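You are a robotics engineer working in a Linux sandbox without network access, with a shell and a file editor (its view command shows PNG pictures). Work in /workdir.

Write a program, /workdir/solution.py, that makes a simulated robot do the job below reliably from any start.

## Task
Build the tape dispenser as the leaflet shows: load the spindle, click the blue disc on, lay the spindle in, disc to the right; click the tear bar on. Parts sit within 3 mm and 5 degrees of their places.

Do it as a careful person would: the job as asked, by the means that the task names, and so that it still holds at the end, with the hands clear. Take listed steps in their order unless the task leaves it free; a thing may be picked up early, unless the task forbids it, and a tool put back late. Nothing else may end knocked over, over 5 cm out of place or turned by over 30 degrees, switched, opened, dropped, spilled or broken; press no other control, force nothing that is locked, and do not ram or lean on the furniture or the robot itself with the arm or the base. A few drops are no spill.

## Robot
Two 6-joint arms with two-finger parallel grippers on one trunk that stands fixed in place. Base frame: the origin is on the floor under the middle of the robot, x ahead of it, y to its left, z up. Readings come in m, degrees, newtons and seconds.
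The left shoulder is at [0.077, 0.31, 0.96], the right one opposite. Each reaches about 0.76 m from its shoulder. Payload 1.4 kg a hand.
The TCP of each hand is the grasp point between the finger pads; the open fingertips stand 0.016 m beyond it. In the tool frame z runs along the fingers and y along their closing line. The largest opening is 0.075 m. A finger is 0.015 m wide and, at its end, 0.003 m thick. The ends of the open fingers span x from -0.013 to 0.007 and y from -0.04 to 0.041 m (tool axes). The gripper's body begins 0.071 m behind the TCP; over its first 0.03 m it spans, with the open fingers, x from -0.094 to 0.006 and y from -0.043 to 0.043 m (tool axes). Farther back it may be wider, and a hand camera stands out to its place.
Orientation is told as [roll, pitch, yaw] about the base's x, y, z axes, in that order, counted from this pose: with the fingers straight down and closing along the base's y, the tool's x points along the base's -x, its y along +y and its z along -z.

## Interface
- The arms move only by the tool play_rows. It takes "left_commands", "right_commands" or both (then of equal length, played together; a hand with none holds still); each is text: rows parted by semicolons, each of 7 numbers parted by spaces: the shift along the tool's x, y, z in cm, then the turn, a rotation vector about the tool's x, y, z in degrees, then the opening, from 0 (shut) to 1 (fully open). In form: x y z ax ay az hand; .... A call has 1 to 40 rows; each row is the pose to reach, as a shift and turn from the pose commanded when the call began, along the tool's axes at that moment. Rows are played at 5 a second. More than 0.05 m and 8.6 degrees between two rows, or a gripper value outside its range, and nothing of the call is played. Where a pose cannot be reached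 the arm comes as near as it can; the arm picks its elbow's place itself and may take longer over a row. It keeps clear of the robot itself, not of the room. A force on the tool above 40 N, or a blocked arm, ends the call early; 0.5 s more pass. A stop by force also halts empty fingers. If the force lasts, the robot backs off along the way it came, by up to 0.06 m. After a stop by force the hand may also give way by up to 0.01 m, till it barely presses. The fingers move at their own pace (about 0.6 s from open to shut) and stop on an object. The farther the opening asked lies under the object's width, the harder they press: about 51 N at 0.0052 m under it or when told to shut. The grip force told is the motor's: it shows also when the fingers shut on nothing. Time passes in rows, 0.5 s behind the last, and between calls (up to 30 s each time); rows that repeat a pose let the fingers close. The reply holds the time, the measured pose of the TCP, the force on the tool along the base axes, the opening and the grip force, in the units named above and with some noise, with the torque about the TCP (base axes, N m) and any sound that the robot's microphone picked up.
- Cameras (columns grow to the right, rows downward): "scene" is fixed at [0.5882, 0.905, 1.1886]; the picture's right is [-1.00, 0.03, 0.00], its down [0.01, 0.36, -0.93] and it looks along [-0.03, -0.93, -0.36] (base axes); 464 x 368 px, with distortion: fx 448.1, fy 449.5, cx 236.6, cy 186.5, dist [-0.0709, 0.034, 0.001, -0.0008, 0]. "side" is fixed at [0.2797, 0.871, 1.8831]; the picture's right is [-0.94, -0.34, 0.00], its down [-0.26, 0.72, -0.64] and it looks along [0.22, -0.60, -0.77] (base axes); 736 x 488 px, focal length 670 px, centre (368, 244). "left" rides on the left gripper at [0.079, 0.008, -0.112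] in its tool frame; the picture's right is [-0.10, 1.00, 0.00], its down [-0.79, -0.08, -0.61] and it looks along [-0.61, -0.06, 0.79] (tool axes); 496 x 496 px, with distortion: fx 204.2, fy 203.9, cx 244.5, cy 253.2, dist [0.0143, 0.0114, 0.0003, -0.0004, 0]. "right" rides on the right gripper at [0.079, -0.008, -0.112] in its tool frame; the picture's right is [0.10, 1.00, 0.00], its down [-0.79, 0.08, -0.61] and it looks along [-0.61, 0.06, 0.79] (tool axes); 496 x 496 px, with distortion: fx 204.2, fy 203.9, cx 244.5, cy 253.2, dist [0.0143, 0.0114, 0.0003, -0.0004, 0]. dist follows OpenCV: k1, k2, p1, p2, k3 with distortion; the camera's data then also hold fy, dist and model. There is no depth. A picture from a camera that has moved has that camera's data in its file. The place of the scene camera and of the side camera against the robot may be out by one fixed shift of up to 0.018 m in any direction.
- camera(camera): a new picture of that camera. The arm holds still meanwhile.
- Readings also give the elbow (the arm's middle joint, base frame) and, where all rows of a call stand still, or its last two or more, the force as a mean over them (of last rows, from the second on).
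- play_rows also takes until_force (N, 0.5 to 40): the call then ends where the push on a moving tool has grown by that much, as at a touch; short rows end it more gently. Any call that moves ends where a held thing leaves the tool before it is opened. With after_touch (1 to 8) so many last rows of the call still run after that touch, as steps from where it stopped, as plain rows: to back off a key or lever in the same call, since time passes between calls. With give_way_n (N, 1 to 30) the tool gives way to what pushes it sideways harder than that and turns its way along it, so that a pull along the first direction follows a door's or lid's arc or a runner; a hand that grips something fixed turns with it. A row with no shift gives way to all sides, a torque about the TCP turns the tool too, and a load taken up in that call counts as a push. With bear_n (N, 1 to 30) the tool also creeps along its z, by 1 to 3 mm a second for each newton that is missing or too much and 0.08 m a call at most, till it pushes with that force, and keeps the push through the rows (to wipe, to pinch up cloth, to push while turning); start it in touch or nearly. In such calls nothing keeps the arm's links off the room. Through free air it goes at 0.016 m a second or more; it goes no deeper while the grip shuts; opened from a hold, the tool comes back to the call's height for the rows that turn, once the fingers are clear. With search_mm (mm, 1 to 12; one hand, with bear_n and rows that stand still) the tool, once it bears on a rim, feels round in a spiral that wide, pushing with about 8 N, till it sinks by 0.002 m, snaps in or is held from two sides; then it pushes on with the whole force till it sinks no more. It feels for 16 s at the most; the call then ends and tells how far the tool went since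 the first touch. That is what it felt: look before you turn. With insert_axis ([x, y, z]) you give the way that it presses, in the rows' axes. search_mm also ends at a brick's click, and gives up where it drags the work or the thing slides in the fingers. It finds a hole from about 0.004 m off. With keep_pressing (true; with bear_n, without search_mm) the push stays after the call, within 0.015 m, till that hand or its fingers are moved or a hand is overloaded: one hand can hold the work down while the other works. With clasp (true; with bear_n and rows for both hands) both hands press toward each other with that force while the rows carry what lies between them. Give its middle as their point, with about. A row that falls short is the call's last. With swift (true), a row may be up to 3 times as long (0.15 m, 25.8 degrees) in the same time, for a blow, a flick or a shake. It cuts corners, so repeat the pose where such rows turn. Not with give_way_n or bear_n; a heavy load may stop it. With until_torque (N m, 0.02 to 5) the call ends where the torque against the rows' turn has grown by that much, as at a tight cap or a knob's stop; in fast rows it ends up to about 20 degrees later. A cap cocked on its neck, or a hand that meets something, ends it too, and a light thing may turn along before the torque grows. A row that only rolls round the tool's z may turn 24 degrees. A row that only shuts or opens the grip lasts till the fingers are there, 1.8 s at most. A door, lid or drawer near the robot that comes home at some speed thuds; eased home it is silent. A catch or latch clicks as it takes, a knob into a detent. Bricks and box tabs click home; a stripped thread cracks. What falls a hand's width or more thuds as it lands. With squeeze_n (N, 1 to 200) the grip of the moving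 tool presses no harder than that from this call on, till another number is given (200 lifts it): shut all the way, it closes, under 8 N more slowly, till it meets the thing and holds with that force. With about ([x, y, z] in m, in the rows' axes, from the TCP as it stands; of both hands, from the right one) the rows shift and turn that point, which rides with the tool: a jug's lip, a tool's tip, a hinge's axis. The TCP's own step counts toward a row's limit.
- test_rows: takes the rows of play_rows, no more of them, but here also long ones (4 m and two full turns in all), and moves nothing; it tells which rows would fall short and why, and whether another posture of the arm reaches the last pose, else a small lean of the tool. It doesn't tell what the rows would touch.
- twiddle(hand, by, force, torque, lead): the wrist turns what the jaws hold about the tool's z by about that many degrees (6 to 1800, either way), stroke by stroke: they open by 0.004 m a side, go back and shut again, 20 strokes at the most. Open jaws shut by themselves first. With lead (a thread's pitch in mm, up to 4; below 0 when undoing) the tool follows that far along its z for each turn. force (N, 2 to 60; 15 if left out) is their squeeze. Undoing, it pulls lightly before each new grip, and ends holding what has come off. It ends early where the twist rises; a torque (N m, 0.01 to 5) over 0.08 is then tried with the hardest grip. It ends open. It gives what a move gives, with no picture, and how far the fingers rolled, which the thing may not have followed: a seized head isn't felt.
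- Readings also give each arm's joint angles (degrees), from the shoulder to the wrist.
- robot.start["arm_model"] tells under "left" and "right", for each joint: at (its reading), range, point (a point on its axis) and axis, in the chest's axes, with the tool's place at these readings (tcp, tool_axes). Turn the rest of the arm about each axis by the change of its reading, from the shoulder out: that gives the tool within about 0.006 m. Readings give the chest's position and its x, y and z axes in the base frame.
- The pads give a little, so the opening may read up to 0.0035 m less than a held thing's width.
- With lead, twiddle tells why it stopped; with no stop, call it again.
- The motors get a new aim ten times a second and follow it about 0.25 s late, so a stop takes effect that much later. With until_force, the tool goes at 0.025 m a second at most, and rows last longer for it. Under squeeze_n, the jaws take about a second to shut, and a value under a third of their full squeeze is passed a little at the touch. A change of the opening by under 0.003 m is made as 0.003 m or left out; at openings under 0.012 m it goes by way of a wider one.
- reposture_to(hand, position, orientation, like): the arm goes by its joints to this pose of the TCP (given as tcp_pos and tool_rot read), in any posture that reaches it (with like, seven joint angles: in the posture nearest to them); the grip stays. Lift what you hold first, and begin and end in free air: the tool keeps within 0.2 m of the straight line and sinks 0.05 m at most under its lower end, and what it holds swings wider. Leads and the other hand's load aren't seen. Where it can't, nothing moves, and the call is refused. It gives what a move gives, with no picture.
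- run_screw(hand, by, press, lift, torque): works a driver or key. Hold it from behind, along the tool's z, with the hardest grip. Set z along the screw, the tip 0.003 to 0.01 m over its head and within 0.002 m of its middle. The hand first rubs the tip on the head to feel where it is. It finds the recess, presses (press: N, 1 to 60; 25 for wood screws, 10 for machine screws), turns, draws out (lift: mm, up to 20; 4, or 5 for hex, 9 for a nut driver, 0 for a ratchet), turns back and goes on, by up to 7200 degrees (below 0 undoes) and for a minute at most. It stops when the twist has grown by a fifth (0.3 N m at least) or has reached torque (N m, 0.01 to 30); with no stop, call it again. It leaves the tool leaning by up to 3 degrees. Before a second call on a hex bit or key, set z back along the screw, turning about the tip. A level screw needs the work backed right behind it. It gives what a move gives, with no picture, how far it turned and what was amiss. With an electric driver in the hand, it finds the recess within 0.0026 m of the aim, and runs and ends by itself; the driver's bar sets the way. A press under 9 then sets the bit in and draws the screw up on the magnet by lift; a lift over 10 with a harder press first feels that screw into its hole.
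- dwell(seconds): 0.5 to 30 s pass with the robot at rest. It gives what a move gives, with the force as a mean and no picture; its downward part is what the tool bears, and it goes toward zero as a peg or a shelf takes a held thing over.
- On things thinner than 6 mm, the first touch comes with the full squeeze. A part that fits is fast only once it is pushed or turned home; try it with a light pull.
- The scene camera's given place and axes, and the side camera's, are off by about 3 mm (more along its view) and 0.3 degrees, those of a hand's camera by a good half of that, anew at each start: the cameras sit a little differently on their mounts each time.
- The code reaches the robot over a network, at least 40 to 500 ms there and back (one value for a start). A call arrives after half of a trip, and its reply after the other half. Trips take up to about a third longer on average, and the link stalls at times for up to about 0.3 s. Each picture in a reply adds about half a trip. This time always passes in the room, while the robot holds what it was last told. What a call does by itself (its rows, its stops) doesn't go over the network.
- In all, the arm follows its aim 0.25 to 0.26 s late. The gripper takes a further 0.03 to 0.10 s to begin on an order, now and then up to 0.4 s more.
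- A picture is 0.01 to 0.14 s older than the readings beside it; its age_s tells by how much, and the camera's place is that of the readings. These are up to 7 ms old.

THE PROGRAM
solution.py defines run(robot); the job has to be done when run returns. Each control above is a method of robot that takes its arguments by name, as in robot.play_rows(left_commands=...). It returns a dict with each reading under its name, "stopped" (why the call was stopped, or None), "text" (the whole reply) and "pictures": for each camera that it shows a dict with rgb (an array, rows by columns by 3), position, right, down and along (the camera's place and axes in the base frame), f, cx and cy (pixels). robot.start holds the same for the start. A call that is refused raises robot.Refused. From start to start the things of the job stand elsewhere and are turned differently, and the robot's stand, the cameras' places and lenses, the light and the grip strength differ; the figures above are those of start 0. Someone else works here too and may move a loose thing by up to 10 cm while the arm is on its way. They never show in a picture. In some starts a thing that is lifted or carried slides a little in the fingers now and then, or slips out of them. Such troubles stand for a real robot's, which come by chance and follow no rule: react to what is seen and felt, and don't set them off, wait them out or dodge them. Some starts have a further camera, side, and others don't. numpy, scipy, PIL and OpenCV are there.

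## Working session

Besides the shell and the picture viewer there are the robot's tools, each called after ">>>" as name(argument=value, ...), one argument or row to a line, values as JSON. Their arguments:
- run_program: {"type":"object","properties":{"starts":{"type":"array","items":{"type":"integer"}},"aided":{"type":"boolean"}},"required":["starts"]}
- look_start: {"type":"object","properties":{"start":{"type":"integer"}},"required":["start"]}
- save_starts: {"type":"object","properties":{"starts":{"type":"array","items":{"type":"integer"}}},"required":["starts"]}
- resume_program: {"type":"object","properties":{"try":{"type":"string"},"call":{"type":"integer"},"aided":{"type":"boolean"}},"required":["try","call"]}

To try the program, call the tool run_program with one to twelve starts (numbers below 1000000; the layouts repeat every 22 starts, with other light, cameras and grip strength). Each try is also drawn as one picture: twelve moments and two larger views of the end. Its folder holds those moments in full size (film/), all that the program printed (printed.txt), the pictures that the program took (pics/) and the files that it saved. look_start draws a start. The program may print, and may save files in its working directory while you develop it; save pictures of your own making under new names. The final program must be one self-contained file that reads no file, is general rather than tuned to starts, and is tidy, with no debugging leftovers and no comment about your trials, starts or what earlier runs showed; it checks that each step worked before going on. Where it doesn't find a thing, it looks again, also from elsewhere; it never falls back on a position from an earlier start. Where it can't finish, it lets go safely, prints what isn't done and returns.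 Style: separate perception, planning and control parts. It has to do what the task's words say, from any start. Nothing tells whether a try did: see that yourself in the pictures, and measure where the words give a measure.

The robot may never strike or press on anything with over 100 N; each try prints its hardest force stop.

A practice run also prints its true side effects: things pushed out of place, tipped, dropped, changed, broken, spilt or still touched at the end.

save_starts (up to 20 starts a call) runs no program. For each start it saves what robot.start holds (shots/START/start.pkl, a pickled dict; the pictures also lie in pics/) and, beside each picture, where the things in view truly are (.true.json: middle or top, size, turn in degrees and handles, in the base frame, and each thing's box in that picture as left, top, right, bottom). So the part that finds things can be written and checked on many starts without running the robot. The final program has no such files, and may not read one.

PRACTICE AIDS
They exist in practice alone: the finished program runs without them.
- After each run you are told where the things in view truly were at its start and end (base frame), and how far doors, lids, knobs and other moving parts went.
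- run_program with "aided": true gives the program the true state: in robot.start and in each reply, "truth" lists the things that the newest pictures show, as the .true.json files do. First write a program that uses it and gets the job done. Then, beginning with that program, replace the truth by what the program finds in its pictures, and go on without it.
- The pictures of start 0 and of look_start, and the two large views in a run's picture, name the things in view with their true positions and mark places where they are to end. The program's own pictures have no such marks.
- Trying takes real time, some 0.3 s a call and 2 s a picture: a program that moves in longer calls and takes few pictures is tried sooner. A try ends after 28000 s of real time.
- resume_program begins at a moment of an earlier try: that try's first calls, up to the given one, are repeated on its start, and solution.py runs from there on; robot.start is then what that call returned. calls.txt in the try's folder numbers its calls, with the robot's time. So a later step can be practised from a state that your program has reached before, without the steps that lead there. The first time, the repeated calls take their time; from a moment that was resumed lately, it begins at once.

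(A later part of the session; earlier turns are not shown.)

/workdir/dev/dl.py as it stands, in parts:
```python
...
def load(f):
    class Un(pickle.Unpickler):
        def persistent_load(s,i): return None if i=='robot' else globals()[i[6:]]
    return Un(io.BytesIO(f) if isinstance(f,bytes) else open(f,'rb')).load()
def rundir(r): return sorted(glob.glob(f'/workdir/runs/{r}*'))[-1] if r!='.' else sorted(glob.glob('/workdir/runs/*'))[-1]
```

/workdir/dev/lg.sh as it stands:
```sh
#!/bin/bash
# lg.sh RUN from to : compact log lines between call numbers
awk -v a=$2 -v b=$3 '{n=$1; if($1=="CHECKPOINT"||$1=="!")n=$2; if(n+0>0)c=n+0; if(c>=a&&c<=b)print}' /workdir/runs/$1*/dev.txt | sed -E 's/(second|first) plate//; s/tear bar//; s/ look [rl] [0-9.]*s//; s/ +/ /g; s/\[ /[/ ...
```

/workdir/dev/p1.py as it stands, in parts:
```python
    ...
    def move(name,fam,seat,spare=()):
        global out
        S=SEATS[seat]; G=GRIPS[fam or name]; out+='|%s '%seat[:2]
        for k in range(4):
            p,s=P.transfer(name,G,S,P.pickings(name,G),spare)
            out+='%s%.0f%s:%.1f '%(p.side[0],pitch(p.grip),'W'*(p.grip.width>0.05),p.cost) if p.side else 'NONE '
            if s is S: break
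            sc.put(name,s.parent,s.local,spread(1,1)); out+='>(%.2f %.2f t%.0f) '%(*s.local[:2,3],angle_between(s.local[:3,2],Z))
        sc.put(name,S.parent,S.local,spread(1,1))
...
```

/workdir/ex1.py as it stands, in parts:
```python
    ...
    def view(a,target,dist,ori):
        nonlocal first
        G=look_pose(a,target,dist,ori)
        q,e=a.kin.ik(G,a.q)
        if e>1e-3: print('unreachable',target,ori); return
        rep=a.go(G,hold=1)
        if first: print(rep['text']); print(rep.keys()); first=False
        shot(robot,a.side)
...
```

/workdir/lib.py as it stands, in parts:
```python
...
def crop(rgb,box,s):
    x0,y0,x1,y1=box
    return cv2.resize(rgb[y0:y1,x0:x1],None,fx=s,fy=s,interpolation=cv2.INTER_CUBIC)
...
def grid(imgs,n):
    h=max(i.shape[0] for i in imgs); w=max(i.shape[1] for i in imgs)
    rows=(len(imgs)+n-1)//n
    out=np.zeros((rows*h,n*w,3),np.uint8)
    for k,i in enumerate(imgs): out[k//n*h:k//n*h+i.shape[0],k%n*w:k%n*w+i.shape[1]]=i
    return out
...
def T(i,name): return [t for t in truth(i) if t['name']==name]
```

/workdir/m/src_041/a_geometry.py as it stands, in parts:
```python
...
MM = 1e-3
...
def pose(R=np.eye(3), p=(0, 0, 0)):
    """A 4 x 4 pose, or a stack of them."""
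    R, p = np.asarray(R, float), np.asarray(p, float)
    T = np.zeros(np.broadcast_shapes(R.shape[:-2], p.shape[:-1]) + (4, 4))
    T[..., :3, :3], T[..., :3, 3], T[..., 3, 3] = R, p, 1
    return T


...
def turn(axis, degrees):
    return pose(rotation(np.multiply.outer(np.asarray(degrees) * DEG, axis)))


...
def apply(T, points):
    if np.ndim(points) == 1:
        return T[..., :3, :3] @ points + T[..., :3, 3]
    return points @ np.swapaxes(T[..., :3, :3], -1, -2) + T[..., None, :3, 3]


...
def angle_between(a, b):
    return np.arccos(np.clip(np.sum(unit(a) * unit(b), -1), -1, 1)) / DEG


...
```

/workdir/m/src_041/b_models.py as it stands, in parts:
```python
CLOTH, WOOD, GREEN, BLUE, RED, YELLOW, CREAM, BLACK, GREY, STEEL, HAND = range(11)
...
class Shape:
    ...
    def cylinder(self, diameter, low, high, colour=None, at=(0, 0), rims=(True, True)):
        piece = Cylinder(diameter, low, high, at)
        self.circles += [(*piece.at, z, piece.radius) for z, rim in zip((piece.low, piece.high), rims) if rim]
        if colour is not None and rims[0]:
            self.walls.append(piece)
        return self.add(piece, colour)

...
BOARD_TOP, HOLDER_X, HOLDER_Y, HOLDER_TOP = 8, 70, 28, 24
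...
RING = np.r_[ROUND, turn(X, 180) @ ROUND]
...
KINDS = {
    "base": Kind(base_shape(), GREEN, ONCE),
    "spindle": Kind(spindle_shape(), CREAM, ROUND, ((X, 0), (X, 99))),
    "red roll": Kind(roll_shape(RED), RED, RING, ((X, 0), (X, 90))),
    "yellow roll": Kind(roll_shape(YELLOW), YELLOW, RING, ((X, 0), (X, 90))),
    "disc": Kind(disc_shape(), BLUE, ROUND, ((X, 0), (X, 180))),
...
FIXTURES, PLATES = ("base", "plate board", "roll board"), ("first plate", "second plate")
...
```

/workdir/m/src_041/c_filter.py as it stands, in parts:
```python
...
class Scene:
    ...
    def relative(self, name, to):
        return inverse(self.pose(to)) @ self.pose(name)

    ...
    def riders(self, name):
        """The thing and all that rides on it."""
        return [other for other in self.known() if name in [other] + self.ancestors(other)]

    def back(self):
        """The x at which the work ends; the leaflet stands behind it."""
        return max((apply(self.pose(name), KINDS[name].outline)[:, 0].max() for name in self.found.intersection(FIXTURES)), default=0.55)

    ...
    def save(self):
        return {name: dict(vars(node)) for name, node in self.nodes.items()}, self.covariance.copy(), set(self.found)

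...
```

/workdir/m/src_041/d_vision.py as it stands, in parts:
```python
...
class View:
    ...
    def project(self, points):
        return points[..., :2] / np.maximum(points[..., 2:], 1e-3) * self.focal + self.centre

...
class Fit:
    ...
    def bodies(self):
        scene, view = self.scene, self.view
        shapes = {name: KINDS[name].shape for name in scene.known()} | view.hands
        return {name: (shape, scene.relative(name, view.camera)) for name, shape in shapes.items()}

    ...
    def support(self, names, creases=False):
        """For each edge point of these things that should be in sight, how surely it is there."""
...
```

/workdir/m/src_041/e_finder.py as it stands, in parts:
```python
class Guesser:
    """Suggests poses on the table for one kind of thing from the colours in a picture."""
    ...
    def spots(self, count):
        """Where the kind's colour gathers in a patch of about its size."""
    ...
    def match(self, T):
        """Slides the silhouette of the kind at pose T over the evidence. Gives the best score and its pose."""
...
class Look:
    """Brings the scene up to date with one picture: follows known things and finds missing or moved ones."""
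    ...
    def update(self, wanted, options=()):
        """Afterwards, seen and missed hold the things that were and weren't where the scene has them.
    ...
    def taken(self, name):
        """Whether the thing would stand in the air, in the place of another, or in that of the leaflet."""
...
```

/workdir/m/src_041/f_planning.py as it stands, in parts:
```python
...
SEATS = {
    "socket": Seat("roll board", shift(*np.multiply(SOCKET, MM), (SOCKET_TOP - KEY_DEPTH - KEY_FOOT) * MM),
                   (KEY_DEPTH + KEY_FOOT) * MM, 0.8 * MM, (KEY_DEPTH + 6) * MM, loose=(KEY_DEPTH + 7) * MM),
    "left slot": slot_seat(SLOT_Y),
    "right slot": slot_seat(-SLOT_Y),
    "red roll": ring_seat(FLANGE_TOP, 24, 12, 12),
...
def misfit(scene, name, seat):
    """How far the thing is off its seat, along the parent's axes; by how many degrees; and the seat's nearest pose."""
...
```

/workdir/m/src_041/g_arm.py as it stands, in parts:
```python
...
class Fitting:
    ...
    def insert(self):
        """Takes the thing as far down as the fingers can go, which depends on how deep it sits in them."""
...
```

View /workdir/v/a.png

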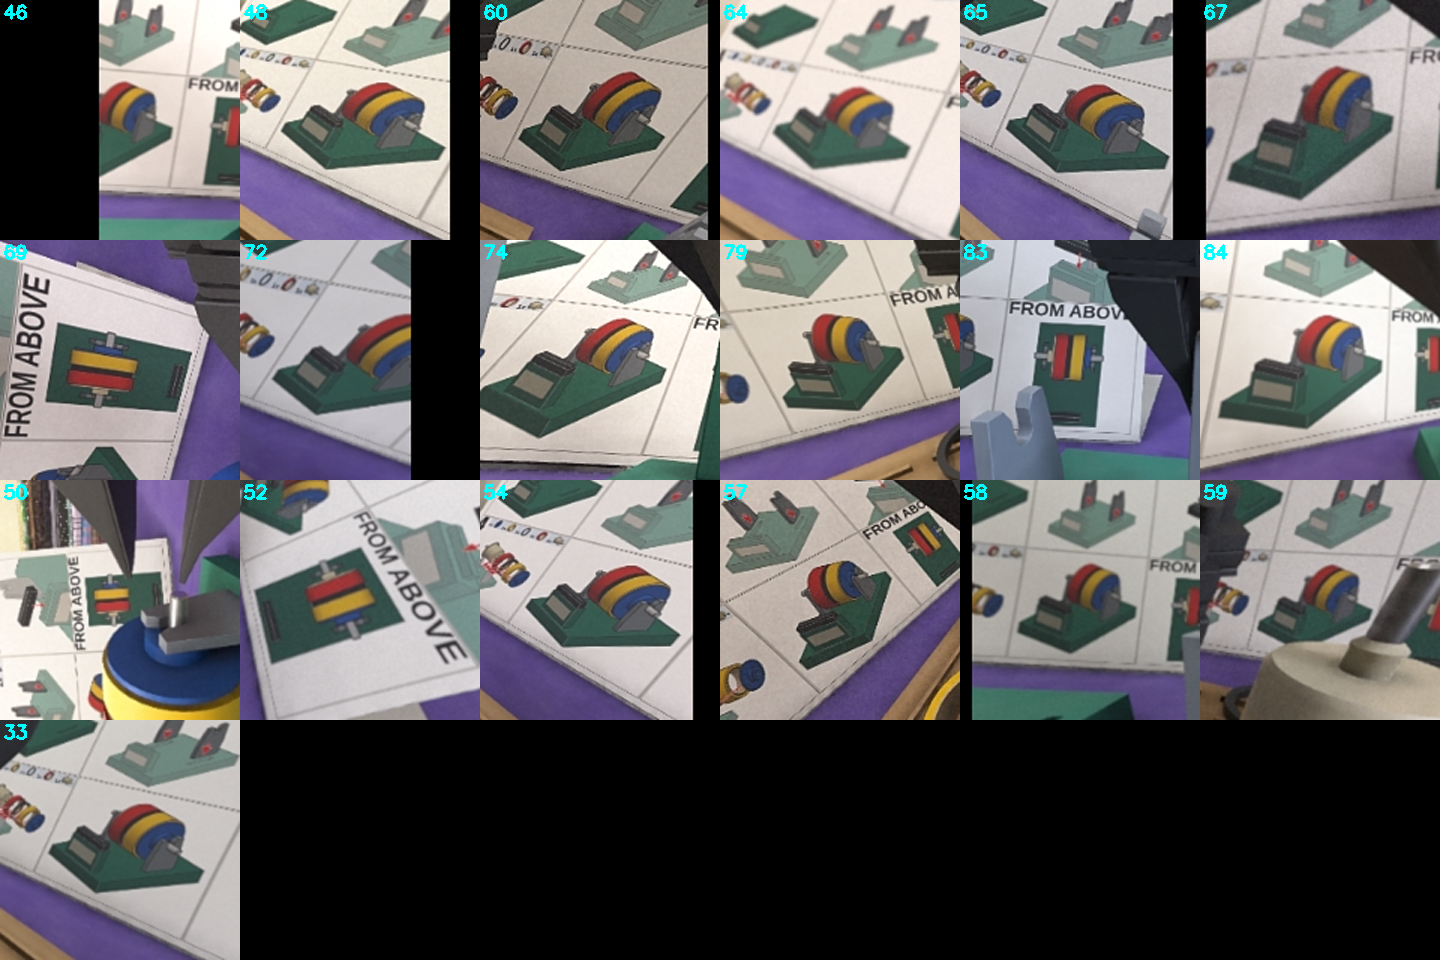

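```bash
cd /workdir && cat src/d_vision.py | sed -n 1,261p; sed -n 1,30p dev/show.py
```

```text
# Ranges of log(red / green), log(blue / green) and log(green), after balancing the picture on the cloth.
COLOUR_RANGES = {
    CLOTH: ((0.08, 0.33), (0.36, 0.9), (0, 6)),
    WOOD: ((0.125, 0.38), (-0.6, -0.195), (0, 6)),
    GREEN: ((-2, -0.27), (-0.45, 0.12), (0, 6)),
    BLUE: ((-2, -0.08), (0.25, 1.2), (0, 6)),
    RED: ((0.36, 3), (-0.35, 0.3), (0, 6)),
    YELLOW: ((0.0, 0.5), (-4, -0.55), (0, 6)),
    CREAM: ((-0.04, 0.125), (-0.26, -0.02), (4.45, 6)),
    BLACK: ((-0.16, 0.16), (-0.2, 0.22), (0, 4.8)),
    GREY: ((-0.22, 0.1), (-0.12, 0.22), (3.7, 5.5)),
    STEEL: ((-0.15, 0.13), (-0.23, 0.2), (4.2, 6)),
    HAND: ((-0.12, 0.12), (-0.17, 0.17), (0, 5)),
}
RED_SHEEN = (0.14, 0.5), (-0.11, 0.1), (4.9, 6)
BLACK_SHADE = (-0.1, 0.24), (0, 0.5), (0, 3.62)
CLOTH_RGB = np.array([96, 78, 136], "f4")


def colour_maps(rgb):
    """For each pixel and each colour, how well they agree (0 to 1)."""

    def features(image):
        logs = np.log(np.maximum(image, 0) + 6)
        return logs[..., 0] - logs[..., 1], logs[..., 2] - logs[..., 1], logs[..., 1]

    def agreement(values, ranges):
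        depth = np.min([np.minimum(v - low, high - v) for v, (low, high) in zip(values, ranges)], 0)
        return np.clip(depth / 0.04 + 0.5, 0, 1)

    smooth = cv2.GaussianBlur(rgb, (0, 0), 0.7)
    cloth = agreement(features(smooth), COLOUR_RANGES[CLOTH]) > 0.5
    if cloth.sum() > 2000:
        gain = CLOTH_RGB / np.median(smooth[cloth], 0)
        smooth = smooth * gain / gain[1]
    values = features(smooth)
    maps = np.stack([agreement(values, COLOUR_RANGES[colour]) for colour in range(HAND + 1)], -1).astype("f4")
    maps[..., RED] = np.maximum(maps[..., RED], agreement(values, RED_SHEEN))
    maps[..., BLACK] = np.maximum(maps[..., BLACK], agreement(values, BLACK_SHADE))
    maps[..., CLOTH] *= 1 - maps[..., BLACK]
    return maps


class View:
    """An undistorted picture of a hand camera. Points and rays are in the camera's axes."""

    def __init__(self, picture, side, scene):
        self.side, self.camera = side, side + " camera"
        self.focal = np.array([picture["f"], picture.get("fy", picture["f"])])
        self.centre = np.array([picture["cx"], picture["cy"]])
        self.size = np.array(picture["rgb"].shape[1::-1])
        matrix = np.r_[np.c_[np.diag(self.focal), self.centre], [Z]]
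        maps = cv2.initUndistortRectifyMap(matrix, np.array(picture.get("dist", np.zeros(5)), float), None, matrix,
                                           tuple(self.size), cv2.CV_32FC1)
        self.rgb = cv2.remap(picture["rgb"].astype("f4"), *maps, cv2.INTER_CUBIC, borderMode=cv2.BORDER_REPLICATE)
        self.colours = colour_maps(self.rgb)
        self.hands = {hand: hand_shape(scene.opening[hand], hand) for hand in SIDES}
        self.beyond = ~self.shows(np.stack(maps, -1), 3)
        self.hidden = self.beyond | self.render([(self.hands[side], scene.relative(side, self.camera))])

    def project(self, points):
        return points[..., :2] / np.maximum(points[..., 2:], 1e-3) * self.focal + self.centre

    def rays(self, pixels):
        return unit(np.c_[(pixels - self.centre) / self.focal, np.ones(len(pixels))])

    def shows(self, pixels, border=0):
        return ((pixels >= border) & (pixels <= self.size - 1 - border)).all(-1)

    def lookup(self, image, pixels):
        column, row = np.moveaxis(np.clip(np.round(pixels), 0, self.size - 1).astype(int), -1, 0)
        return image[row, column]

    def cast(self, bodies, rays):
        """The range, the colour and the body's number where each ray first meets one of the bodies."""
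        ranges, colours, owners = np.full(len(rays), FAR), np.full(len(rays), CLOTH), np.full(len(rays), -1)
        for number, (shape, T) in enumerate(bodies):
            middle = T[:3, :3] @ shape.middle + T[:3, 3]
            outside = middle @ middle - shape.radius**2
            near = np.flatnonzero(rays @ middle > (np.sqrt(outside) if outside > 0 else -FAR))
            if len(near):
                reach, colour = shape.cast(-T[:3, 3] @ T[:3, :3], rays[near] @ T[:3, :3])
                first = reach < ranges[near]
                ranges[near[first]], colours[near[first]], owners[near[first]] = reach[first], colour[first], number
        return ranges, colours, owners

    def render(self, bodies, step=3):
        """A mask of the pixels that the bodies cover."""
        rows, columns = np.mgrid[1:self.size[1]:step, 1:self.size[0]:step]
        covered = self.cast(bodies, self.rays(np.c_[columns.ravel(), rows.ravel()]))[2] >= 0
        mask = np.kron(covered.reshape(rows.shape), np.ones((step, step), bool))
        return np.pad(mask, (0, step), "edge")[:self.size[1], :self.size[0]]


class Edges:
    """Points on the edges of one frame's shape, with the places in the picture that may belong to each."""

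    def __init__(self, name, points, pixels, normals, behind, ahead, outward):
        self.name, self.points, self.pixels, self.normals = name, points, pixels, normals
        self.behind, self.ahead, self.outward = behind, ahead, outward
        self.places = self.merits = self.width = None

    def keep(self, chosen):
        fields = self.points, self.pixels, self.normals, self.behind, self.ahead, self.outward
        return Edges(self.name, *(field[chosen] for field in fields))

    def search(self, view, reach, avoid):
        """Looks along each normal for steps in the picture, best with the expected colours on either side."""
        steps = np.arange(-reach - 3, reach + 3.01, 0.5)
        grid = (self.pixels[:, None] + steps[:, None] * self.normals[:, None]).astype("f4")
        along = (self.normals[:, None, ::-1] * (1, -1)).astype("f4")
        profile = sum(cv2.remap(view.rgb, grid + k * along, None, cv2.INTER_CUBIC, borderMode=cv2.BORDER_REPLICATE)
                      for k in (-1, 0, 1)) / 3
        slope, expected, peak = np.zeros((3,) + profile.shape[:2])
        slope[:, 2:-2] = np.linalg.norm(profile[:, 4:] + profile[:, 3:-1] - profile[:, 1:-3] - profile[:, :-4], axis=2) / 3
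        colours, each = view.lookup(view.colours, grid), np.arange(len(grid))
        behind, ahead = colours[each, :, self.behind], colours[each, :, self.ahead]
        change = np.maximum(behind[:, :-8] - behind[:, 8:], 0) + np.maximum(ahead[:, 8:] - ahead[:, :-8], 0)
        crease = np.maximum(behind[:, :-8], behind[:, 8:]) / 2
        expected[:, 4:-4] = np.where((self.behind != self.ahead)[:, None], change**2 / 4, crease) + 0.02
        peak[:, 6:-6] = (slope[:, 6:-6] >= slope[:, 5:-7]) & (slope[:, 6:-6] > slope[:, 7:-5])
        merit = peak * expected * slope**2 / (slope**2 + 64) * ~view.lookup(avoid, grid)
        best = np.clip(np.argsort(-merit, 1)[:, :4], 1, len(steps) - 2)
        before, at, after = (slope[each[:, None], best + k] for k in (-1, 0, 1))
        fraction = np.clip(0.5 * (before - after) / np.minimum(before - 2 * at + after, -1e-6), -0.5, 0.5)
        self.places = steps[best] + fraction / 2 + np.sum(self.normals * self.pixels, 1)[:, None]
        self.merits = merit[each[:, None], best]
        return self

    def pull(self, pixels, width):
        """How far each point is drawn along its normal, and how surely (0 to 1)."""
        gaps = self.places - np.sum(self.normals * pixels, 1)[:, None]
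        weights = self.merits * np.exp(-0.5 * (gaps / width) ** 2)
        total = weights.sum(1)
        return (weights * gaps).sum(1) / (total + 1e-12), total / (total + 0.1)


class Fit:
    """Fits the scene to the edges in one picture. The filter's covariance changes only at commit."""

    STAGES = ((30, (14, 10, 7, 5)), (10, (5, 3.5, 2.5, 1.8)), (3, (1.4, 1.0, 0.7, 0.7)))
    FINGERS = finger_outline()

    def __init__(self, scene, view):
        self.scene, self.view, self.matched = scene, view, {}
        self.moved = np.zeros(len(scene.covariance))
        self.information = np.zeros_like(scene.covariance)

    def save(self):
        return self.scene.save(), self.moved.copy(), dict(self.matched)

    def restore(self, saved):
        self.scene.restore(saved[0])
        self.moved, self.matched = saved[1].copy(), dict(saved[2])

    def put(self, name, parent, local, deviation):
        self.scene.put(name, parent, local, deviation)
        self.moved[self.scene.nodes[name].slot] = 0

    def bodies(self):
        scene, view = self.scene, self.view
        shapes = {name: KINDS[name].shape for name in scene.known()} | view.hands
        return {name: (shape, scene.relative(name, view.camera)) for name, shape in shapes.items()}

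    def in_picture(self, shape, T, spacing):
        """A shape's edge points within the picture: in its own axes, as pixels, their normals and ranges."""
        eye = -T[:3, 3] @ T[:3, :3]
        points, directions = shape.edges(spacing * np.linalg.norm(eye - shape.middle) / self.view.focal[0], eye)
        seen = apply(T, points)
        pixels = self.view.project(seen)
        along = self.view.project(apply(T, points + 1e-4 * directions)) - pixels + 1e-12
        good = (seen[:, 2] > 0.03) & self.view.shows(pixels, 4) & ~self.view.lookup(self.view.beyond, pixels)
        return points[good], pixels[good], unit(along[good, ::-1] * (1, -1)), np.linalg.norm(seen[good], axis=1)

    def edges(self, name, bodies, creases):
        """The thing's edges that should be in sight."""
        points, pixels, normals, ranges = self.in_picture(*bodies[name], 3)
        beside = pixels + np.multiply.outer((-0.02, 0.02, -1.5, 1.5, -3.5, 3.5), normals)
        hits = self.view.cast(list(bodies.values()), self.view.rays(beside.reshape(-1, 2)))
        reach, colours, owners = (field.reshape(6, -1) for field in hits)
        seen = (reach[:2].max(0) > ranges - 0.4 * MM) & (np.abs(reach[:2] - ranges).min(0) < MM)
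        own = owners == list(bodies).index(name)
        plain = (colours[2:] == colours[2]).all(0)
        outline = (colours[0] != colours[1]) & (colours[2] != colours[3])
        useful = (colours[2:4] != HAND).all(0) & (outline | (plain & creases))
        edges = Edges(name, points, pixels, normals, colours[2], colours[3], 1.0 * own[2] - own[3])
        return edges.keep(seen & useful)

    def finger_edges(self):
        points, directions = self.FINGERS.edges(2 * MM)
        T = self.scene.relative(self.view.side, self.view.camera)
        pixels = self.view.project(apply(T, points))
        normals = unit((self.view.project(apply(T, points + 1e-4 * directions)) - pixels)[:, ::-1] * (1, -1))
        ahead = self.view.lookup(self.view.colours, pixels + 6 * normals).argmax(1)
        edges = Edges(self.view.side, points, pixels, normals, np.full(len(points), HAND), ahead, np.ones(len(points)))
        return edges.keep(ahead <= CREAM)

    def equations(self, edges):
        """What the edges say on the twist of their frame against the camera."""
        T = self.scene.relative(edges.name, self.view.camera)
        seen = apply(T, edges.points)
        gaps, sureness = edges.pull(self.view.project(seen), edges.width)
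        scaled = edges.normals * self.view.focal / seen[:, 2:]
        slope = np.c_[scaled, -np.sum(scaled * seen[:, :2], 1) / seen[:, 2]] @ T[:3, :3]
        rows = np.c_[slope, np.cross(edges.points, slope), edges.outward, edges.outward * np.linalg.norm(slope, axis=1)]
        weights = sureness / (edges.width**2 * (1 + sureness.sum() / 100))
        matrix, vector = rows.T @ (rows * weights[:, None]), rows.T @ (weights * gaps)
        # An outline may look wider or narrower all round by a fraction of a pixel, and be so by a fraction of a mm.
        share = matrix[:6, 6:] @ np.linalg.inv(matrix[6:, 6:] + np.diag([0.3**-2, (0.2 * MM) ** -2]))
        return matrix[:6, :6] - share @ matrix[6:, :6], vector[:6] - share @ vector[6:]

    def solve(self, active, widths):
        scene = self.scene
        rows = {name: scene.sensitivity(name, self.view.camera) for name in self.matched}
        for width in widths:
            for edges in active:
                edges.width = width
            self.information, pull = np.zeros_like(scene.covariance), np.zeros_like(self.moved)
            for name, edges in self.matched.items():
                matrix, vector = self.equations(edges)
                self.information += rows[name].T @ matrix @ rows[name]
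                pull += rows[name].T @ vector
            moved = np.linalg.solve(np.eye(len(pull)) + scene.covariance @ self.information,
                                    scene.covariance @ (pull + self.information @ self.moved))
            scene.nudge(moved - self.moved)
            self.moved = moved

    def run(self, names, first_stage=1, fingers=False):
        """Draws these things onto their edges, from coarse to fine. What was matched before keeps its say."""
        view = self.view
        for reach, widths in self.STAGES[first_stage:]:
            bodies = self.bodies()
            active = [self.edges(name, bodies, creases=reach < 5) for name in names]
            active = [edges.search(view, reach, view.hidden) for edges in active if len(edges.points) > 5]
            if fingers and len((edges := self.finger_edges()).points) > 20:
                active.append(edges.search(view, min(reach, 10), view.beyond))
            self.drop(names)
            self.matched |= {edges.name: edges for edges in active}
            self.solve(active, widths)

    def drop(self, names):
        self.matched = {name: edges for name, edges in self.matched.items() if name not in names}

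    def support(self, names, creases=False):
        """For each edge point of these things that should be in sight, how surely it is there."""
        bodies, sure = self.bodies(), [np.zeros(0)]
        for edges in (self.edges(name, bodies, creases) for name in names):
            if len(edges.points):
                sureness = edges.search(self.view, 3, self.view.hidden).pull(edges.pixels, 0.8)[1]
                inward = -np.where(edges.outward < 0, -1, 1)[:, None] * edges.normals
                own, each = np.where(edges.outward < 0, edges.ahead, edges.behind), np.arange(len(sureness))
                colour = [self.view.lookup(self.view.colours, edges.pixels + k * inward)[each, own] for k in (1, 2, 3)]
                sure.append(sureness * (0.3 + 0.7 * np.max(colour, 0)))
        return np.concatenate(sure)

    def commit(self):
        covariance = self.scene.covariance
        covariance = np.linalg.solve(np.eye(len(covariance)) + covariance @ self.information, covariance)
        self.scene.covariance = (covariance + covariance.T) / 2
# show.py RUN half scale cols n1 n2 ...   (n with r = raw, n@name = centred on thing)
from dl import *
R=rundir(sys.argv[1]); half=int(sys.argv[2]); s=float(sys.argv[3]); cols=int(sys.argv[4]); ims=[]
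for a in sys.argv[5:]:
    a,_,at=a.partition('@'); raw=a.endswith('r'); n=int(a.rstrip('r'))
    before,p,side,wanted,sc,tr=load(f'{R}/looks/{n:03d}.pkl'); v=View(p,side,sc); fit=Fit(sc,v)
    if at:
        at,*loc=at.split(','); nm=[k for k in KINDS if at in k][0]; c=v.project(apply(sc.relative(nm,v.camera),np.array(loc,float)*MM if loc else KINDS[nm].shape.middle))
    else: c=v.project(apply(sc.relative(side,v.camera),np.array([0,0,0.04])))
    x,y=np.clip(c-half,0,496-2*half).astype(int); box=(x,y,x+2*half,y+2*half)
    ims.append(label(np.clip(crop(v.rgb,box,s)*1.2,0,255).astype('u1'),a) if raw else overlay(fit,box,s,a,1.2))
save('a',grid(ims,cols))
```

```bash
cd /workdir/dev && export OMP_NUM_THREADS=1 OPENBLAS_NUM_THREADS=1; cat dl.py | head -30; ls ../runs/041_start74/looks | grep pkl | awk -F. '$1>=188 && $1<=262 {printf "%s ", $1}'; rm -f ../v/a.png; python show.py 041_start74 248 0.7 4 $(ls ../runs/041_start74/looks | grep pkl | awk -F. '$1>=190 && $1<=262 {printf "%dr ", $1}' | cut -d' ' -f1-9,28-30)
```

```text
import sys, glob, pickle, types, time
sys.path.insert(0,'/workdir')
import lib
from lib import save, grid, label, crop
exec(compile(''.join(open(f).read() for f in sorted(glob.glob('/workdir/src/*.py'))),'/workdir/v/all.py','exec'))
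open('/workdir/v/all.py','w').write(''.join(open(f).read() for f in sorted(glob.glob('/workdir/src/*.py'))))
np.set_printoptions(precision=2,suppress=True,linewidth=200)
U=np.array([1000]*3+[1/DEG]*3)
def survey(i): return pickle.load(open(glob.glob(f'/workdir/runs/00[78]_start{i}/log.pkl')[0],'rb'))
def pics(L): return [list(r['pictures'].items())[0] for n,k,r in L if n=='camera']
TN={'dispenser base':('base',.0485),'side plate board':('plate board',.012),'tape roll board':('roll board',.022),'side plate':('plate',.0465),'blue end disc':('disc',.007),'red tape roll':('red roll',0),'yellow tape roll':('yellow roll',0),'spacer ring':('spacer',0),'tape spindle':('spindle',.0695),'tear bar':('tear bar',.0075)}
def true_poses(tr):
    out={}
    for t in tr:
        if t['name'] in TN:
            n,h=TN[t['name']]
            if n=='plate': n='second plate' if 'first plate' in out else 'first plate'
            R=turn(Z,t['yaw']+90)
            if n=='tear bar' and t['tilt']>60: R=R@turn(Y,90)
            T=pose(p=t['centre'])@R@shift(z=-h)
            if n in FIXTURES: T[2,3]=0.75
            out[n]=(T,t['tilt'])
    return out
def overlay(fit,box=None,s=1,text='',gain=1):
    v=fit.view; box=box or (0,0,*v.size); im=np.clip(crop(v.rgb,box,s)*gain,0,255).astype('u1'); B=fit.bodies()
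    for e in [fit.edges(n,B,True) for n in B if n in KINDS]+([fit.finger_edges()] if fit.scene.opening[v.side]>0.074 else []):
        for p,a,b in zip((e.pixels-box[:2]+.5)*s-.5,e.behind,e.ahead):
            cv2.circle(im,tuple(np.round(p*8).astype(int)),4 if s<2 else 7,(0,255,255) if a!=b else (255,0,255),-1,cv2.LINE_AA,3)
    return label(im,text)
def set_arm(sc,side,p): sc.read_arm(side,camera_pose(p)@inverse(sc.mounts[side]))
188 194 197 200 203 206 209 212 215 218 222 225 228 231 234 237 240 243 246 250 253 256 259 262 
```

View /workdir/v/a.png

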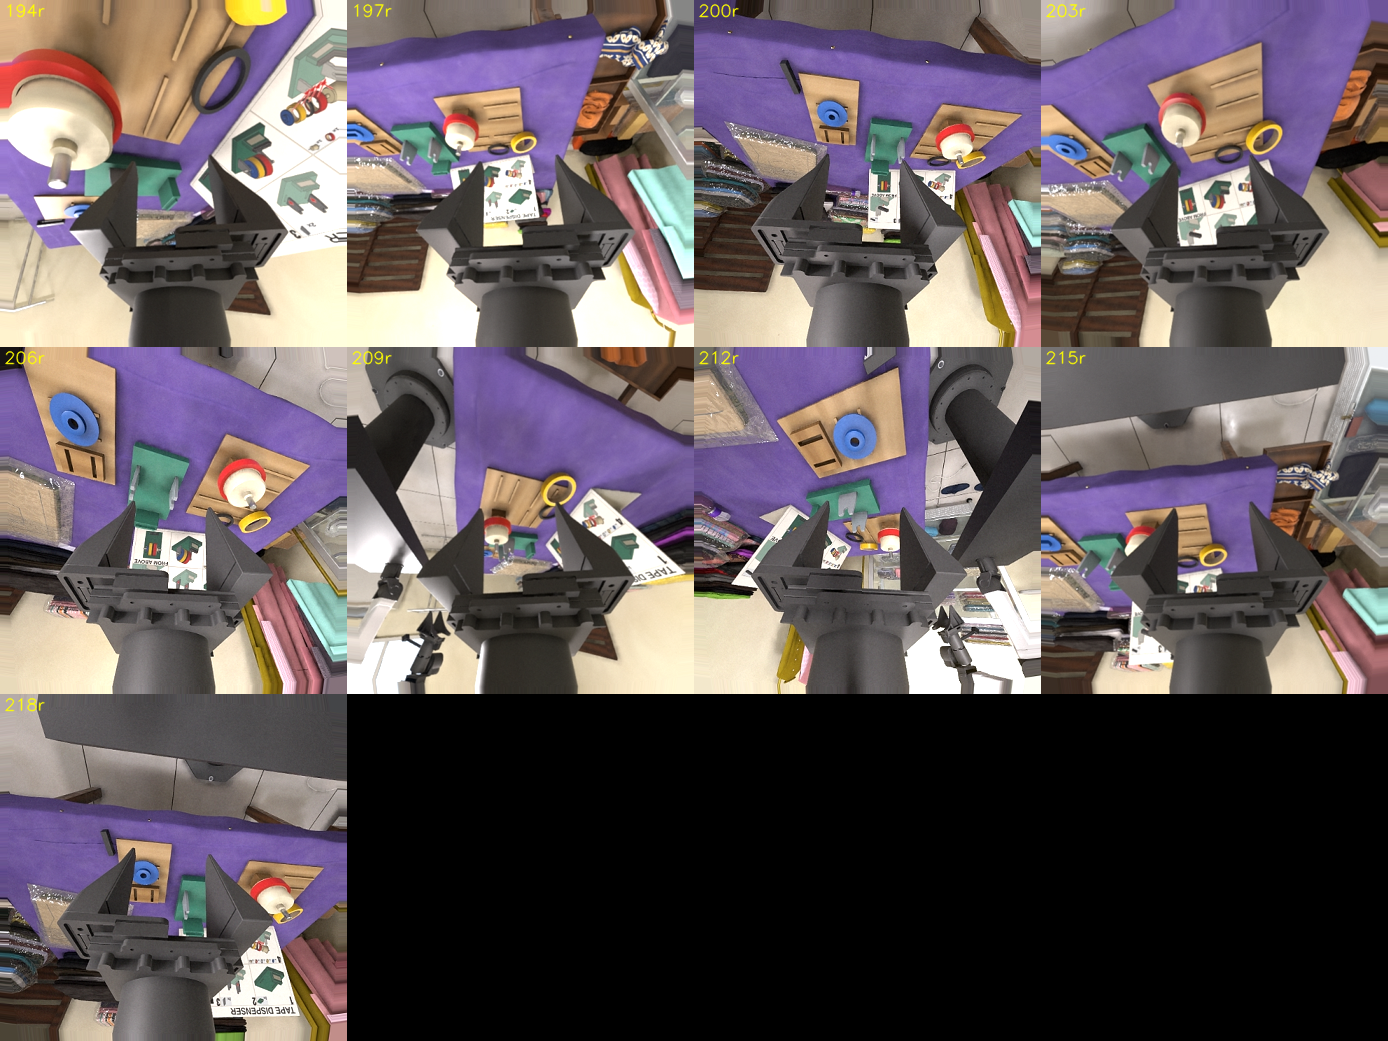

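```bash
cd /workdir/dev && export OMP_NUM_THREADS=1 OPENBLAS_NUM_THREADS=1; sed -n 30,60p dl.py; cat > t18.py <<'EOF'
from dl import *
import io
R=rundir(sys.argv[1]); name=sys.argv[2]
_sure=Look.sure; _spots=Guesser.spots; _poses=Guesser.poses
def sure(L,n):
    s=L.fit.support(L.scene.riders(n)); T=L.scene.pose(n)
    if n==name: print('     fit',apply(T,KINDS[n].shape.middle)*1000,'tilt %.0f'%angle_between(T[:3,2],Z),len(s),'%.2f'%(s.mean() if len(s) else 0),'taken',L.taken(n))
    return _sure(L,n)
def poses(G,spot):
    r=_poses(G,spot); print('  spot',spot*1000,len(r)); return r
Look.sure=sure; Guesser.poses=poses
for n in map(int,sys.argv[3:]):
    before,p,side,wanted,sc,tr=load(f'{R}/looks/{n:03d}.pkl'); sc=loads(before) if 'loads' in globals() else None
    th=tr['things'] if isinstance(tr,dict) else tr
    print(n,wanted,[(t['centre'],t['tilt']) for t in th if name.split()[0] in t['name']],'back %.3f'%sc.back())
    L=Look(sc,p,side).update(wanted); print('  ->',name in L.seen)
EOF
python t18.py 041_start74 spacer 194 197 203
```

```text
def set_arm(sc,side,p): sc.read_arm(side,camera_pose(p)@inverse(sc.mounts[side]))
new_scene=Scene
import io
def load(f):
    class Un(pickle.Unpickler):
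        def persistent_load(s,i): return None if i=='robot' else globals()[i[6:]]
    return Un(io.BytesIO(f) if isinstance(f,bytes) else open(f,'rb')).load()
def rundir(r): return sorted(glob.glob(f'/workdir/runs/{r}*'))[-1] if r!='.' else sorted(glob.glob('/workdir/runs/*'))[-1]Traceback (most recent call last):
  File "/workdir/dev/t18.py", line 15, in <module>
    print(n,wanted,[(t['centre'],t['tilt']) for t in th if name.split()[0] in t['name']],'back %.3f'%sc.back())
                                                                                                     ^^^^^^^
AttributeError: 'NoneType' object has no attribute 'back'
```

```bash
cd /workdir/dev && export OMP_NUM_THREADS=1 OPENBLAS_NUM_THREADS=1; sed -i "s/sc=loads(before) if 'loads' in globals() else None/sc=load(before)/" t18.py; python t18.py 041_start74 spacer 194 197 203; grep -n "rests\|Kind(" ../src/b_models.py
```

```text
194 ('spacer',) [([0.623, 0.119, 0.764], 12)] back 0.662
  spot [617.59  92.46   0.  ] 0
  spot [ 671.97 -418.63    0.  ] 0
  spot [519.73 -70.66   0.  ] 0
  spot [ 410.98 -277.27    0.  ] 0
  -> False
197 ('spacer',) [([0.623, 0.119, 0.764], 12)] back 0.662
  spot [606.72 103.33   0.  ] 0
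  spot [606.72 -59.78   0.  ] 0
  spot [258.74  59.83   0.  ] 0
  spot [ 519.73 -233.77    0.  ] 1
     fit [ 673.61 -453.02  751.5 ] tilt 7 32 0.26 taken False
  -> False
203 ('spacer',) [([0.623, 0.119, 0.764], 12)] back 0.663
  spot [606.72 103.33   0.  ] 0
  spot [ 650.22 -407.76    0.  ] 1
     fit [ 640.98 -393.36  764.12] tilt 1 45 0.29 taken False
  spot [ 617.59 -516.5     0.  ] 1
     fit [ 638.25 -444.08  754.27] tilt 10 40 0.31 taken False
  spot [313.11 -59.78   0.  ] 0
  -> False
133:        self.rests = [turn(axis, degrees) for axis, degrees in tilts]
134:        for rest in self.rests:
207:PLATE = Kind(plate_shape(), GREY, TWICE, ((X, 0), (X, 90)))
209:    "base": Kind(base_shape(), GREEN, ONCE),
210:    "spindle": Kind(spindle_shape(), CREAM, ROUND, ((X, 0), (X, 99))),
211:    "red roll": Kind(roll_shape(RED), RED, RING, ((X, 0), (X, 90))),
212:    "yellow roll": Kind(roll_shape(YELLOW), YELLOW, RING, ((X, 0), (X, 90))),
213:    "disc": Kind(disc_shape(), BLUE, ROUND, ((X, 0), (X, 180))),
214:    "roll board": Kind(roll_board_shape(), WOOD, ONCE),
215:    "plate board": Kind(plate_board_shape(), WOOD, ONCE),
218:    "spacer": Kind(Shape().cylinder(92, -5, 5, BLACK).cylinder(76, -5, 5), BLACK, RING),
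219:    "tear bar": Kind(bar_shape(), BLACK, TWICE, ((Y, 0), (Y, 90))),
```

```bash
cd /workdir/dev && export OMP_NUM_THREADS=1 OPENBLAS_NUM_THREADS=1; cat > t19.py <<'EOF'
from dl import *
R=rundir('041_start74'); ims=[]
for n in (194,197,203):
    before,p,side,wanted,sc,tr=load(f'{R}/looks/{n:03d}.pkl'); L=Look(sc,p,side); fit=L.fit
    others=[b for o,b in fit.bodies().items() if o!='spacer' and o not in FIXTURES]
    G=Guesser(L.view,sc.relative('table',L.view.camera),KINDS['spacer'],False,others)
    spot=next(G.spots(1)); T=pose(p=spot+BOARD_TOP*MM*Z)@KINDS['spacer'].rests[0]
    s,T1=G.match(T); s2,T2=G.match(T1); print(n,'%.2f %.2f'%(s,s2),T2[:3,3]*1000, [round(G.match(G.match(T1@turn(a,12))[1])[0],2) for a in (X,Y,-X,-Y)])
    c=L.view.project(apply(G.table,np.array([0.623,0.119,0.014]))); x,y=np.clip(c-70,0,356).astype(int)
    ims+= [crop(L.view.rgb,(x,y,x+140,y+140),2).clip(0,255).astype('u1'), crop(np.repeat(G.evidence[...,None]*127+128,3,2),(x,y,x+140,y+140),2).clip(0,255).astype('u1')]
save('a',grid(ims,6))
EOF
rm -f ../v/a.png; python t19.py
```

```text
194 0.23 0.02 [624.23 121.45  13.  ] [np.float32(0.09), np.float32(0.61), np.float32(0.13), np.float32(-0.11)]
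197 -0.21 -0.17 [762.46 109.97  13.  ] [np.float32(0.04), np.float32(-0.0), np.float32(0.06), np.float32(-0.01)]
203 -0.26 0.08 [628.06 120.76  13.  ] [np.float32(-0.08), np.float32(0.49), np.float32(-0.09), np.float32(-0.21)]
```

View /workdir/v/a.png

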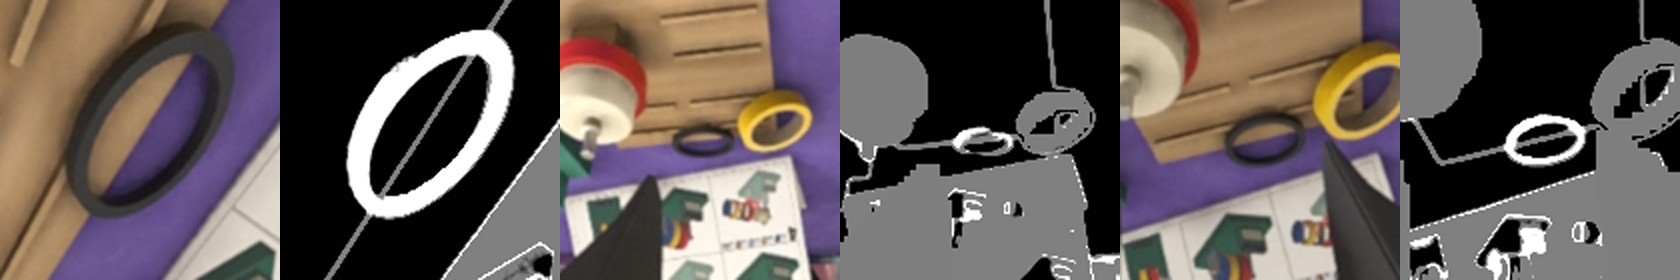

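```bash
cd /workdir && export OMP_NUM_THREADS=1 OPENBLAS_NUM_THREADS=1; cat > /tmp/e.py <<'EOF'
import sys; sys.path.insert(0,"/workdir/dev"); from ed import *
sub('b', 'cylinder(76, -5, 5), BLACK, RING),', 'cylinder(76, -5, 5), BLACK, RING, ((X, 0), (X, 12), (X, 28))),')
sub('b', 'RED, RING, ((X, 0), (X, 90))),', 'RED, RING, ((X, 0), (X, 25), (X, 90))),')
sub('b', 'YELLOW, RING, ((X, 0), (X, 90))),', 'YELLOW, RING, ((X, 0), (X, 25), (X, 90))),')
EOF
python /tmp/e.py; cd dev; time python t18.py 041_start74 spacer 194 197 203 | grep -v "  0$" | cut -c1-100; cd ..; dev/lg.sh 041_start74 381 488 120 | grep -v '^ *[0-9]* base' | awk 'NR<=14 || NR>30' | head -70
```

```text
194 ('spacer',) [([0.623, 0.119, 0.764], 12)] back 0.662
  spot [617.59  92.46   0.  ] 1
     fit [625.5  121.89 760.92] tilt 12 127 0.80 taken False
  spot [ 671.97 -418.63    0.  ] 0
  spot [519.73 -70.66   0.  ] 0
  spot [ 410.98 -277.27    0.  ] 0
  -> True
197 ('spacer',) [([0.623, 0.119, 0.764], 12)] back 0.662
  spot [606.72 103.33   0.  ] 0
  spot [606.72 -59.78   0.  ] 0
  spot [258.74  59.83   0.  ] 0
  spot [ 519.73 -233.77    0.  ] 2
     fit [ 648.26 -380.98  781.83] tilt 28 23 0.48 taken False
     fit [ 605.55 -391.72  785.26] tilt 24 11 0.24 taken False
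  -> False
203 ('spacer',) [([0.623, 0.119, 0.764], 12)] back 0.663
  spot [606.72 103.33   0.  ] 1
     fit [623.58 121.14 762.04] tilt 13 72 0.78 taken False
  spot [ 650.22 -407.76    0.  ] 1
     fit [ 637.47 -384.36  776.26] tilt 32 14 0.43 taken False
  spot [ 617.59 -516.5     0.  ] 2
     fit [ 621.94 -425.12  768.05] tilt 13 39 0.35 taken False
     fit [ 593.66 -429.72  776.15] tilt 26 36 0.36 taken False
  spot [313.11 -59.78   0.  ] 0
  -> True
381 54/0.75 te [-2.7 -1.3 4.2] low 839 tilt 0/1
INSPECT [-0.1 0.1 1.2] 1
CHECKPOINT 381 STEP notches #1 t=1251s
PLAN spindle left cost 5.1 pitch 30 w 12 
386 spindle 196/0.50 te [-0.4 -1.7 10.2] low 767 tilt 0/0
388 spindle 181/0.53 te [-0.3 -1.6 8.2] low 767 tilt 0/1
392 spindle 161/0.50 te [0.2 -2.1 7.5] low 767 tilt 0/1
394 spindle 162/0.51 te [0.5 -1.8 7.3] low 808 tilt 2/3
399 seen off [6.2 -5.4 40. ] rot [-1.9 -3. -0.2] F [0.2 -0.2 -0.6]
402 seen off [0.7 0.8 34.5] rot [4.7 -0.7 0. ] F [-0.4 0.4 1.5]
403 go 28.5 off [-1.3 2.1 34. ] rot [5.5 0.7 0.3] F [-4.2 3.1 3. ]
404 seen off [0.4 3.8 34.4] rot [5.7 0.9 0.2] F [-4.2 3.1 3. ]
405 go 37.4 off [0.3 1.7 35.5] rot [4.9 -0.4 -0.1] F [1.6 -2.1 -5.1]
407 seen off [0.6 1.6 34.5] rot [4.6 -0.4 0.6] F [3.4 -1.8 -6.7]
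429 go 27.6 off [-2.4 3.2 33.3] rot [5.6 0.9 -0.3] F [-4.7 3.5 2.5]
430 seen off [-0.9 5. 35.3] rot [5.9 1.2 -0.5] F [-4.7 3.5 2.5]
431 go 38.3 off [-1.4 1.3 35.7] rot [4.9 -0.3 -0.1] F [2. -2.1 -5.8]
434 seen off [0.7 0. 34.9] rot [4.6 -0.8 -0.1] F [3.1 -2.4 -6.1]
437 seen off [1.6 0.8 37.2] rot [4.7 -0.5 -0.2] F [-2.5 0.9 -2.7]
438 go 31.2 off [0.9 1.3 33.2] rot [5.1 0.1 -0.1] F [-3. 2.1 1.5]
439 go 27.2 off [0.6 2.6 32.8] rot [5.7 0.9 -0.2] F [-3.2 2.1 2.6]
440 seen off [0.6 3.5 34.7] rot [5.7 1.1 -0.1] F [-3.2 2.1 2.6]
441 go 37.7 off [2.5 2. 36. ] rot [4.9 -0.3 -0. ] F [2.5 -2. -6. ]
444 seen off [-0.1 1.4 35.3] rot [4.8 -0.7 -0.1] F [2.4 -2.2 -5. ]
445 go 29.3 off [-2.1 2.8 33. ] rot [5.4 0.6 -0.2] F [-3.6 2.7 2.4]
446 go 27.0 off [-0.4 3.1 31.7] rot [5.4 0.8 -0.3] F [0.4 -0.8 0.5]
447 seen off [1.9 5. 33.5] rot [5.6 1.2 -0.2] F [0.4 -0.8 0.5]
448 go 36.5 off [-0.3 2.1 36.4] rot [5.2 -0.1 -0.3] F [-0.4 -0.3 -6.2]
SETBACK the spindle doesn't go in
CHECKPOINT 450 STEP notches #2 t=1638s
PLAN spindle left cost 3.0 pitch 30 w 12 
454 seen off [-0.3 -2.2 55.3] rot [-1.8 -0.4 0.6] F [-0.1 0.8 -0.1]
457 seen off [-0.5 0.7 35.8] rot [5.2 -0.7 0.3] F [0.1 -0.2 -0.4]
458 go 29.8 off [-1.9 2.4 34.6] rot [5.3 0.6 -0.2] F [-2.3 1. 1.7]
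459 seen off [-0.4 4.3 35. ] rot [5.4 0.9 0.2] F [-2.3 1. 1.7]
460 go 38.0 off [-1.8 2.8 40.4] rot [5.2 0.5 0. ] F [0. -0.6 -6.6]
463 seen off [-2.4 0.4 38.2] rot [5.1 -0.1 -0.6] F [5.3 -2.9 -5.4]
465 seen off [-0.7 1.3 36.9] rot [4.8 -0.4 0. ] F [5.8 -2.9 -5.4]
466 go 30.9 off [-0.5 2.5 33.1] rot [5.1 0.2 -0.1] F [-0.6 0.2 1.2]
467 go 27.1 off [-1. 4. 32.9] rot [5.6 0.8 -0.4] F [-1.6 1.8 2.4]
468 seen off [-0. 5.7 34.9] rot [5.7 1.2 -0.1] F [-1.6 1.8 2.4]
469 go 37.9 off [-0.6 2.7 38.8] rot [5. -0. 0.1] F [0.1 -0.7 -6.6]
471 seen off [-1.1 1.3 37.8] rot [4.9 -0.1 -0.3] F [5.2 -3.2 -5.7]
474 seen off [0.2 2.9 38.6] rot [5.1 -0.4 -0.1] F [-5.2 2.8 -1.1]
475 go 32.6 off [1.6 1.6 30.9] rot [4.5 -0.8 -0.1] F [0. 0.7 -0.9]
476 go 25.5 off [1.8 0.9 24.8] rot [4.3 -0.9 0. ] F [0.1 0.4 0.1]
477 seen off [0.8 1.4 25.7] rot [4.3 -0.8 0.2] F [0.1 0.4 0.1]
478 go 24.7 off [3.4 -0.8 22. ] rot [4.3 -0.9 0.2] F [0.9 -1.6 -0.9]
479 go 21.0 off [1. 0.1 22.4] rot [3.5 0.2 -0. ] F [-4. 2.2 -1.5]
480 go 21.4 off [-0.5 0.5 22.7] rot [1.7 0.5 -0.2] F [-0.6 -0. -5.8]
481 go 21.7 off [-0.1 0.7 23.9] rot [0.5 0.3 -0.1] F [2.6 -1.3 -6.4]
482 seen off [-0.2 0.9 22.9] rot [0.4 0.2 -0.1] F [2.6 -1.3 -6.4]
483 go 16.9 off [1.8 0.6 16.8] rot [-0.1 -0.3 -0.1] F [0.4 -0. -0.3]
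484 go 10.8 off [0.5 1. 12. ] rot [0. 0.3 -0.2] F [-1.4 0.6 0.7]
485 go 6.0 off [-0.5 2.5 12.1] rot [0.6 0.9 -0.4] F [-1.8 0.6 2. ]
486 seen off [-0.5 3.3 14.7] rot [0.9 1.2 -0.8] F [-1.8 0.6 2. ]
SETBACK the spindle sticks on its way in
CHECKPOINT 488 STEP notches #3 t=1828s
PLAN spindle left cost 3.3 pitch 30 w 12 
real	0m2.057s
user	0m1.936s
sys	0m0.121s
```

```bash
cd /workdir && export OMP_NUM_THREADS=1 OPENBLAS_NUM_THREADS=1; cat > dev/t20.py <<'EOF'
from dl import *
W={'spindle':'tape spindle','disc':'blue end disc','yellow roll':'yellow tape roll'}
def err(sc,tr,name):
    th=tr['things'] if isinstance(tr,dict) else tr
    for t in th:
        if t['name']==W.get(name) : return (np.array(t['centre'])-apply(sc.pose(name),KINDS[name].shape.middle))*1000
        if name=='table' and t['name']=='tape roll board': return (np.array([0,0,t['foot_top_z'][0]])-sc.pose('roll board')[:3,3]*Z)*1000
    return np.full(3,np.nan)
for R in sorted(glob.glob('/workdir/runs/%s*'%sys.argv[1])):
    lines=open(R+'/dev.txt').read().split('\n'); k=[i for i,l in enumerate(lines) if l.startswith('PLAN spindle') and any('notches' in m for m in lines[i-1:i])][0]
    ns=[int(l.split()[0]) for l in lines[k:k+8] if ' look ' in l][:4]; out=[]
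    for n in ns:
        b,p,side,wanted,sc,tr=load(f'{R}/looks/{n:03d}.pkl')
        if n==ns[0]: out.append('h0 %.1f'%(misfit(load(b),'spindle',SEATS['socket'])[0][2]*1000))
        out.append('%d:%.1f'%(n,err(sc,tr,'spindle')[2]-err(sc,tr,'table')[2]))
    th=tr['things'] if isinstance(tr,dict) else tr
    print(R[-7:],*out)
EOF
cd dev; python t20.py 041; python t20.py 034_start[3456][1-57-9] 2>&1 | tail -9
```

```text
start46 h0 9.7 275:-0.7 277:-0.4 281:0.2 283:-0.5
start48 h0 6.0 226:1.7 228:1.5 232:1.3 234:0.7
start60 h0 -0.4 224:-0.9 226:-1.0 231:-0.4 233:-0.4
start64 h0 9.0 262:-0.0 264:0.1 268:0.3 270:0.4
start65 h0 9.3 252:-1.2 254:-1.1 258:-0.5 260:-0.8
start67 h0 9.4 339:-0.8 341:-0.6 345:-0.4 347:-1.0
start69 h0 0.2 208:-1.1 210:-0.8 214:0.7 216:-0.2
start72 h0 -1.3 219:0.3 221:0.4 226:1.8 228:1.2
start74 h0 9.2 386:7.0 388:5.4 392:4.5 394:4.4
start79 h0 -0.5 246:-1.1 248:-1.1 252:-0.5 254:-1.3
start83 h0 9.2 259:-0.4 261:-0.3 265:-0.3 267:-0.6
start84 h0 9.0 284:-0.3 286:-0.0 290:0.0 292:-0.8
start45 h0 9.5 350:-0.5 352:-0.7 356:-0.3 358:-0.9
start47 h0 -0.1 251:-0.9 253:-0.4 257:1.1 259:0.8
start52 h0 9.5 357:-0.6 359:-0.7 363:-0.6 365:-0.6
start54 h0 9.0 250:0.0 252:-0.1 256:-0.0 258:-0.8
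Traceback (most recent call last):
  File "/workdir/dev/t20.py", line 10, in <module>
    lines=open(R+'/dev.txt').read().split('\n'); k=[i for i,l in enumerate(lines) if l.startswith('PLAN spindle') and any('notches' in m for m in lines[i-1:i])][0]
                                                   ~~~~~~~~~~~~~~~~~~~~~~~~~~~~~~~~~~~~~~~~~~~~~~~~~~~~~~~~~~~~~~~~~~~~~~~~~~~~~~~~~~~~~~~~~~~~~~~~~~~~~~~~~~~~~^^^
IndexError: list index out of range
```

```bash
cd /workdir/dev && export OMP_NUM_THREADS=1 OPENBLAS_NUM_THREADS=1; rm -f ../v/a.png; python show.py 041_start74 130 1.7 3 386@spindle 388@spindle 392@spindle 404@spindle 486@spindle 529@spindle; sed -n 1,128p ../src/b_models.py | grep -n "SOCKET\|KEY_\|BOSS\|DRUM\|PIN" | head
```

```text
(no output)
```

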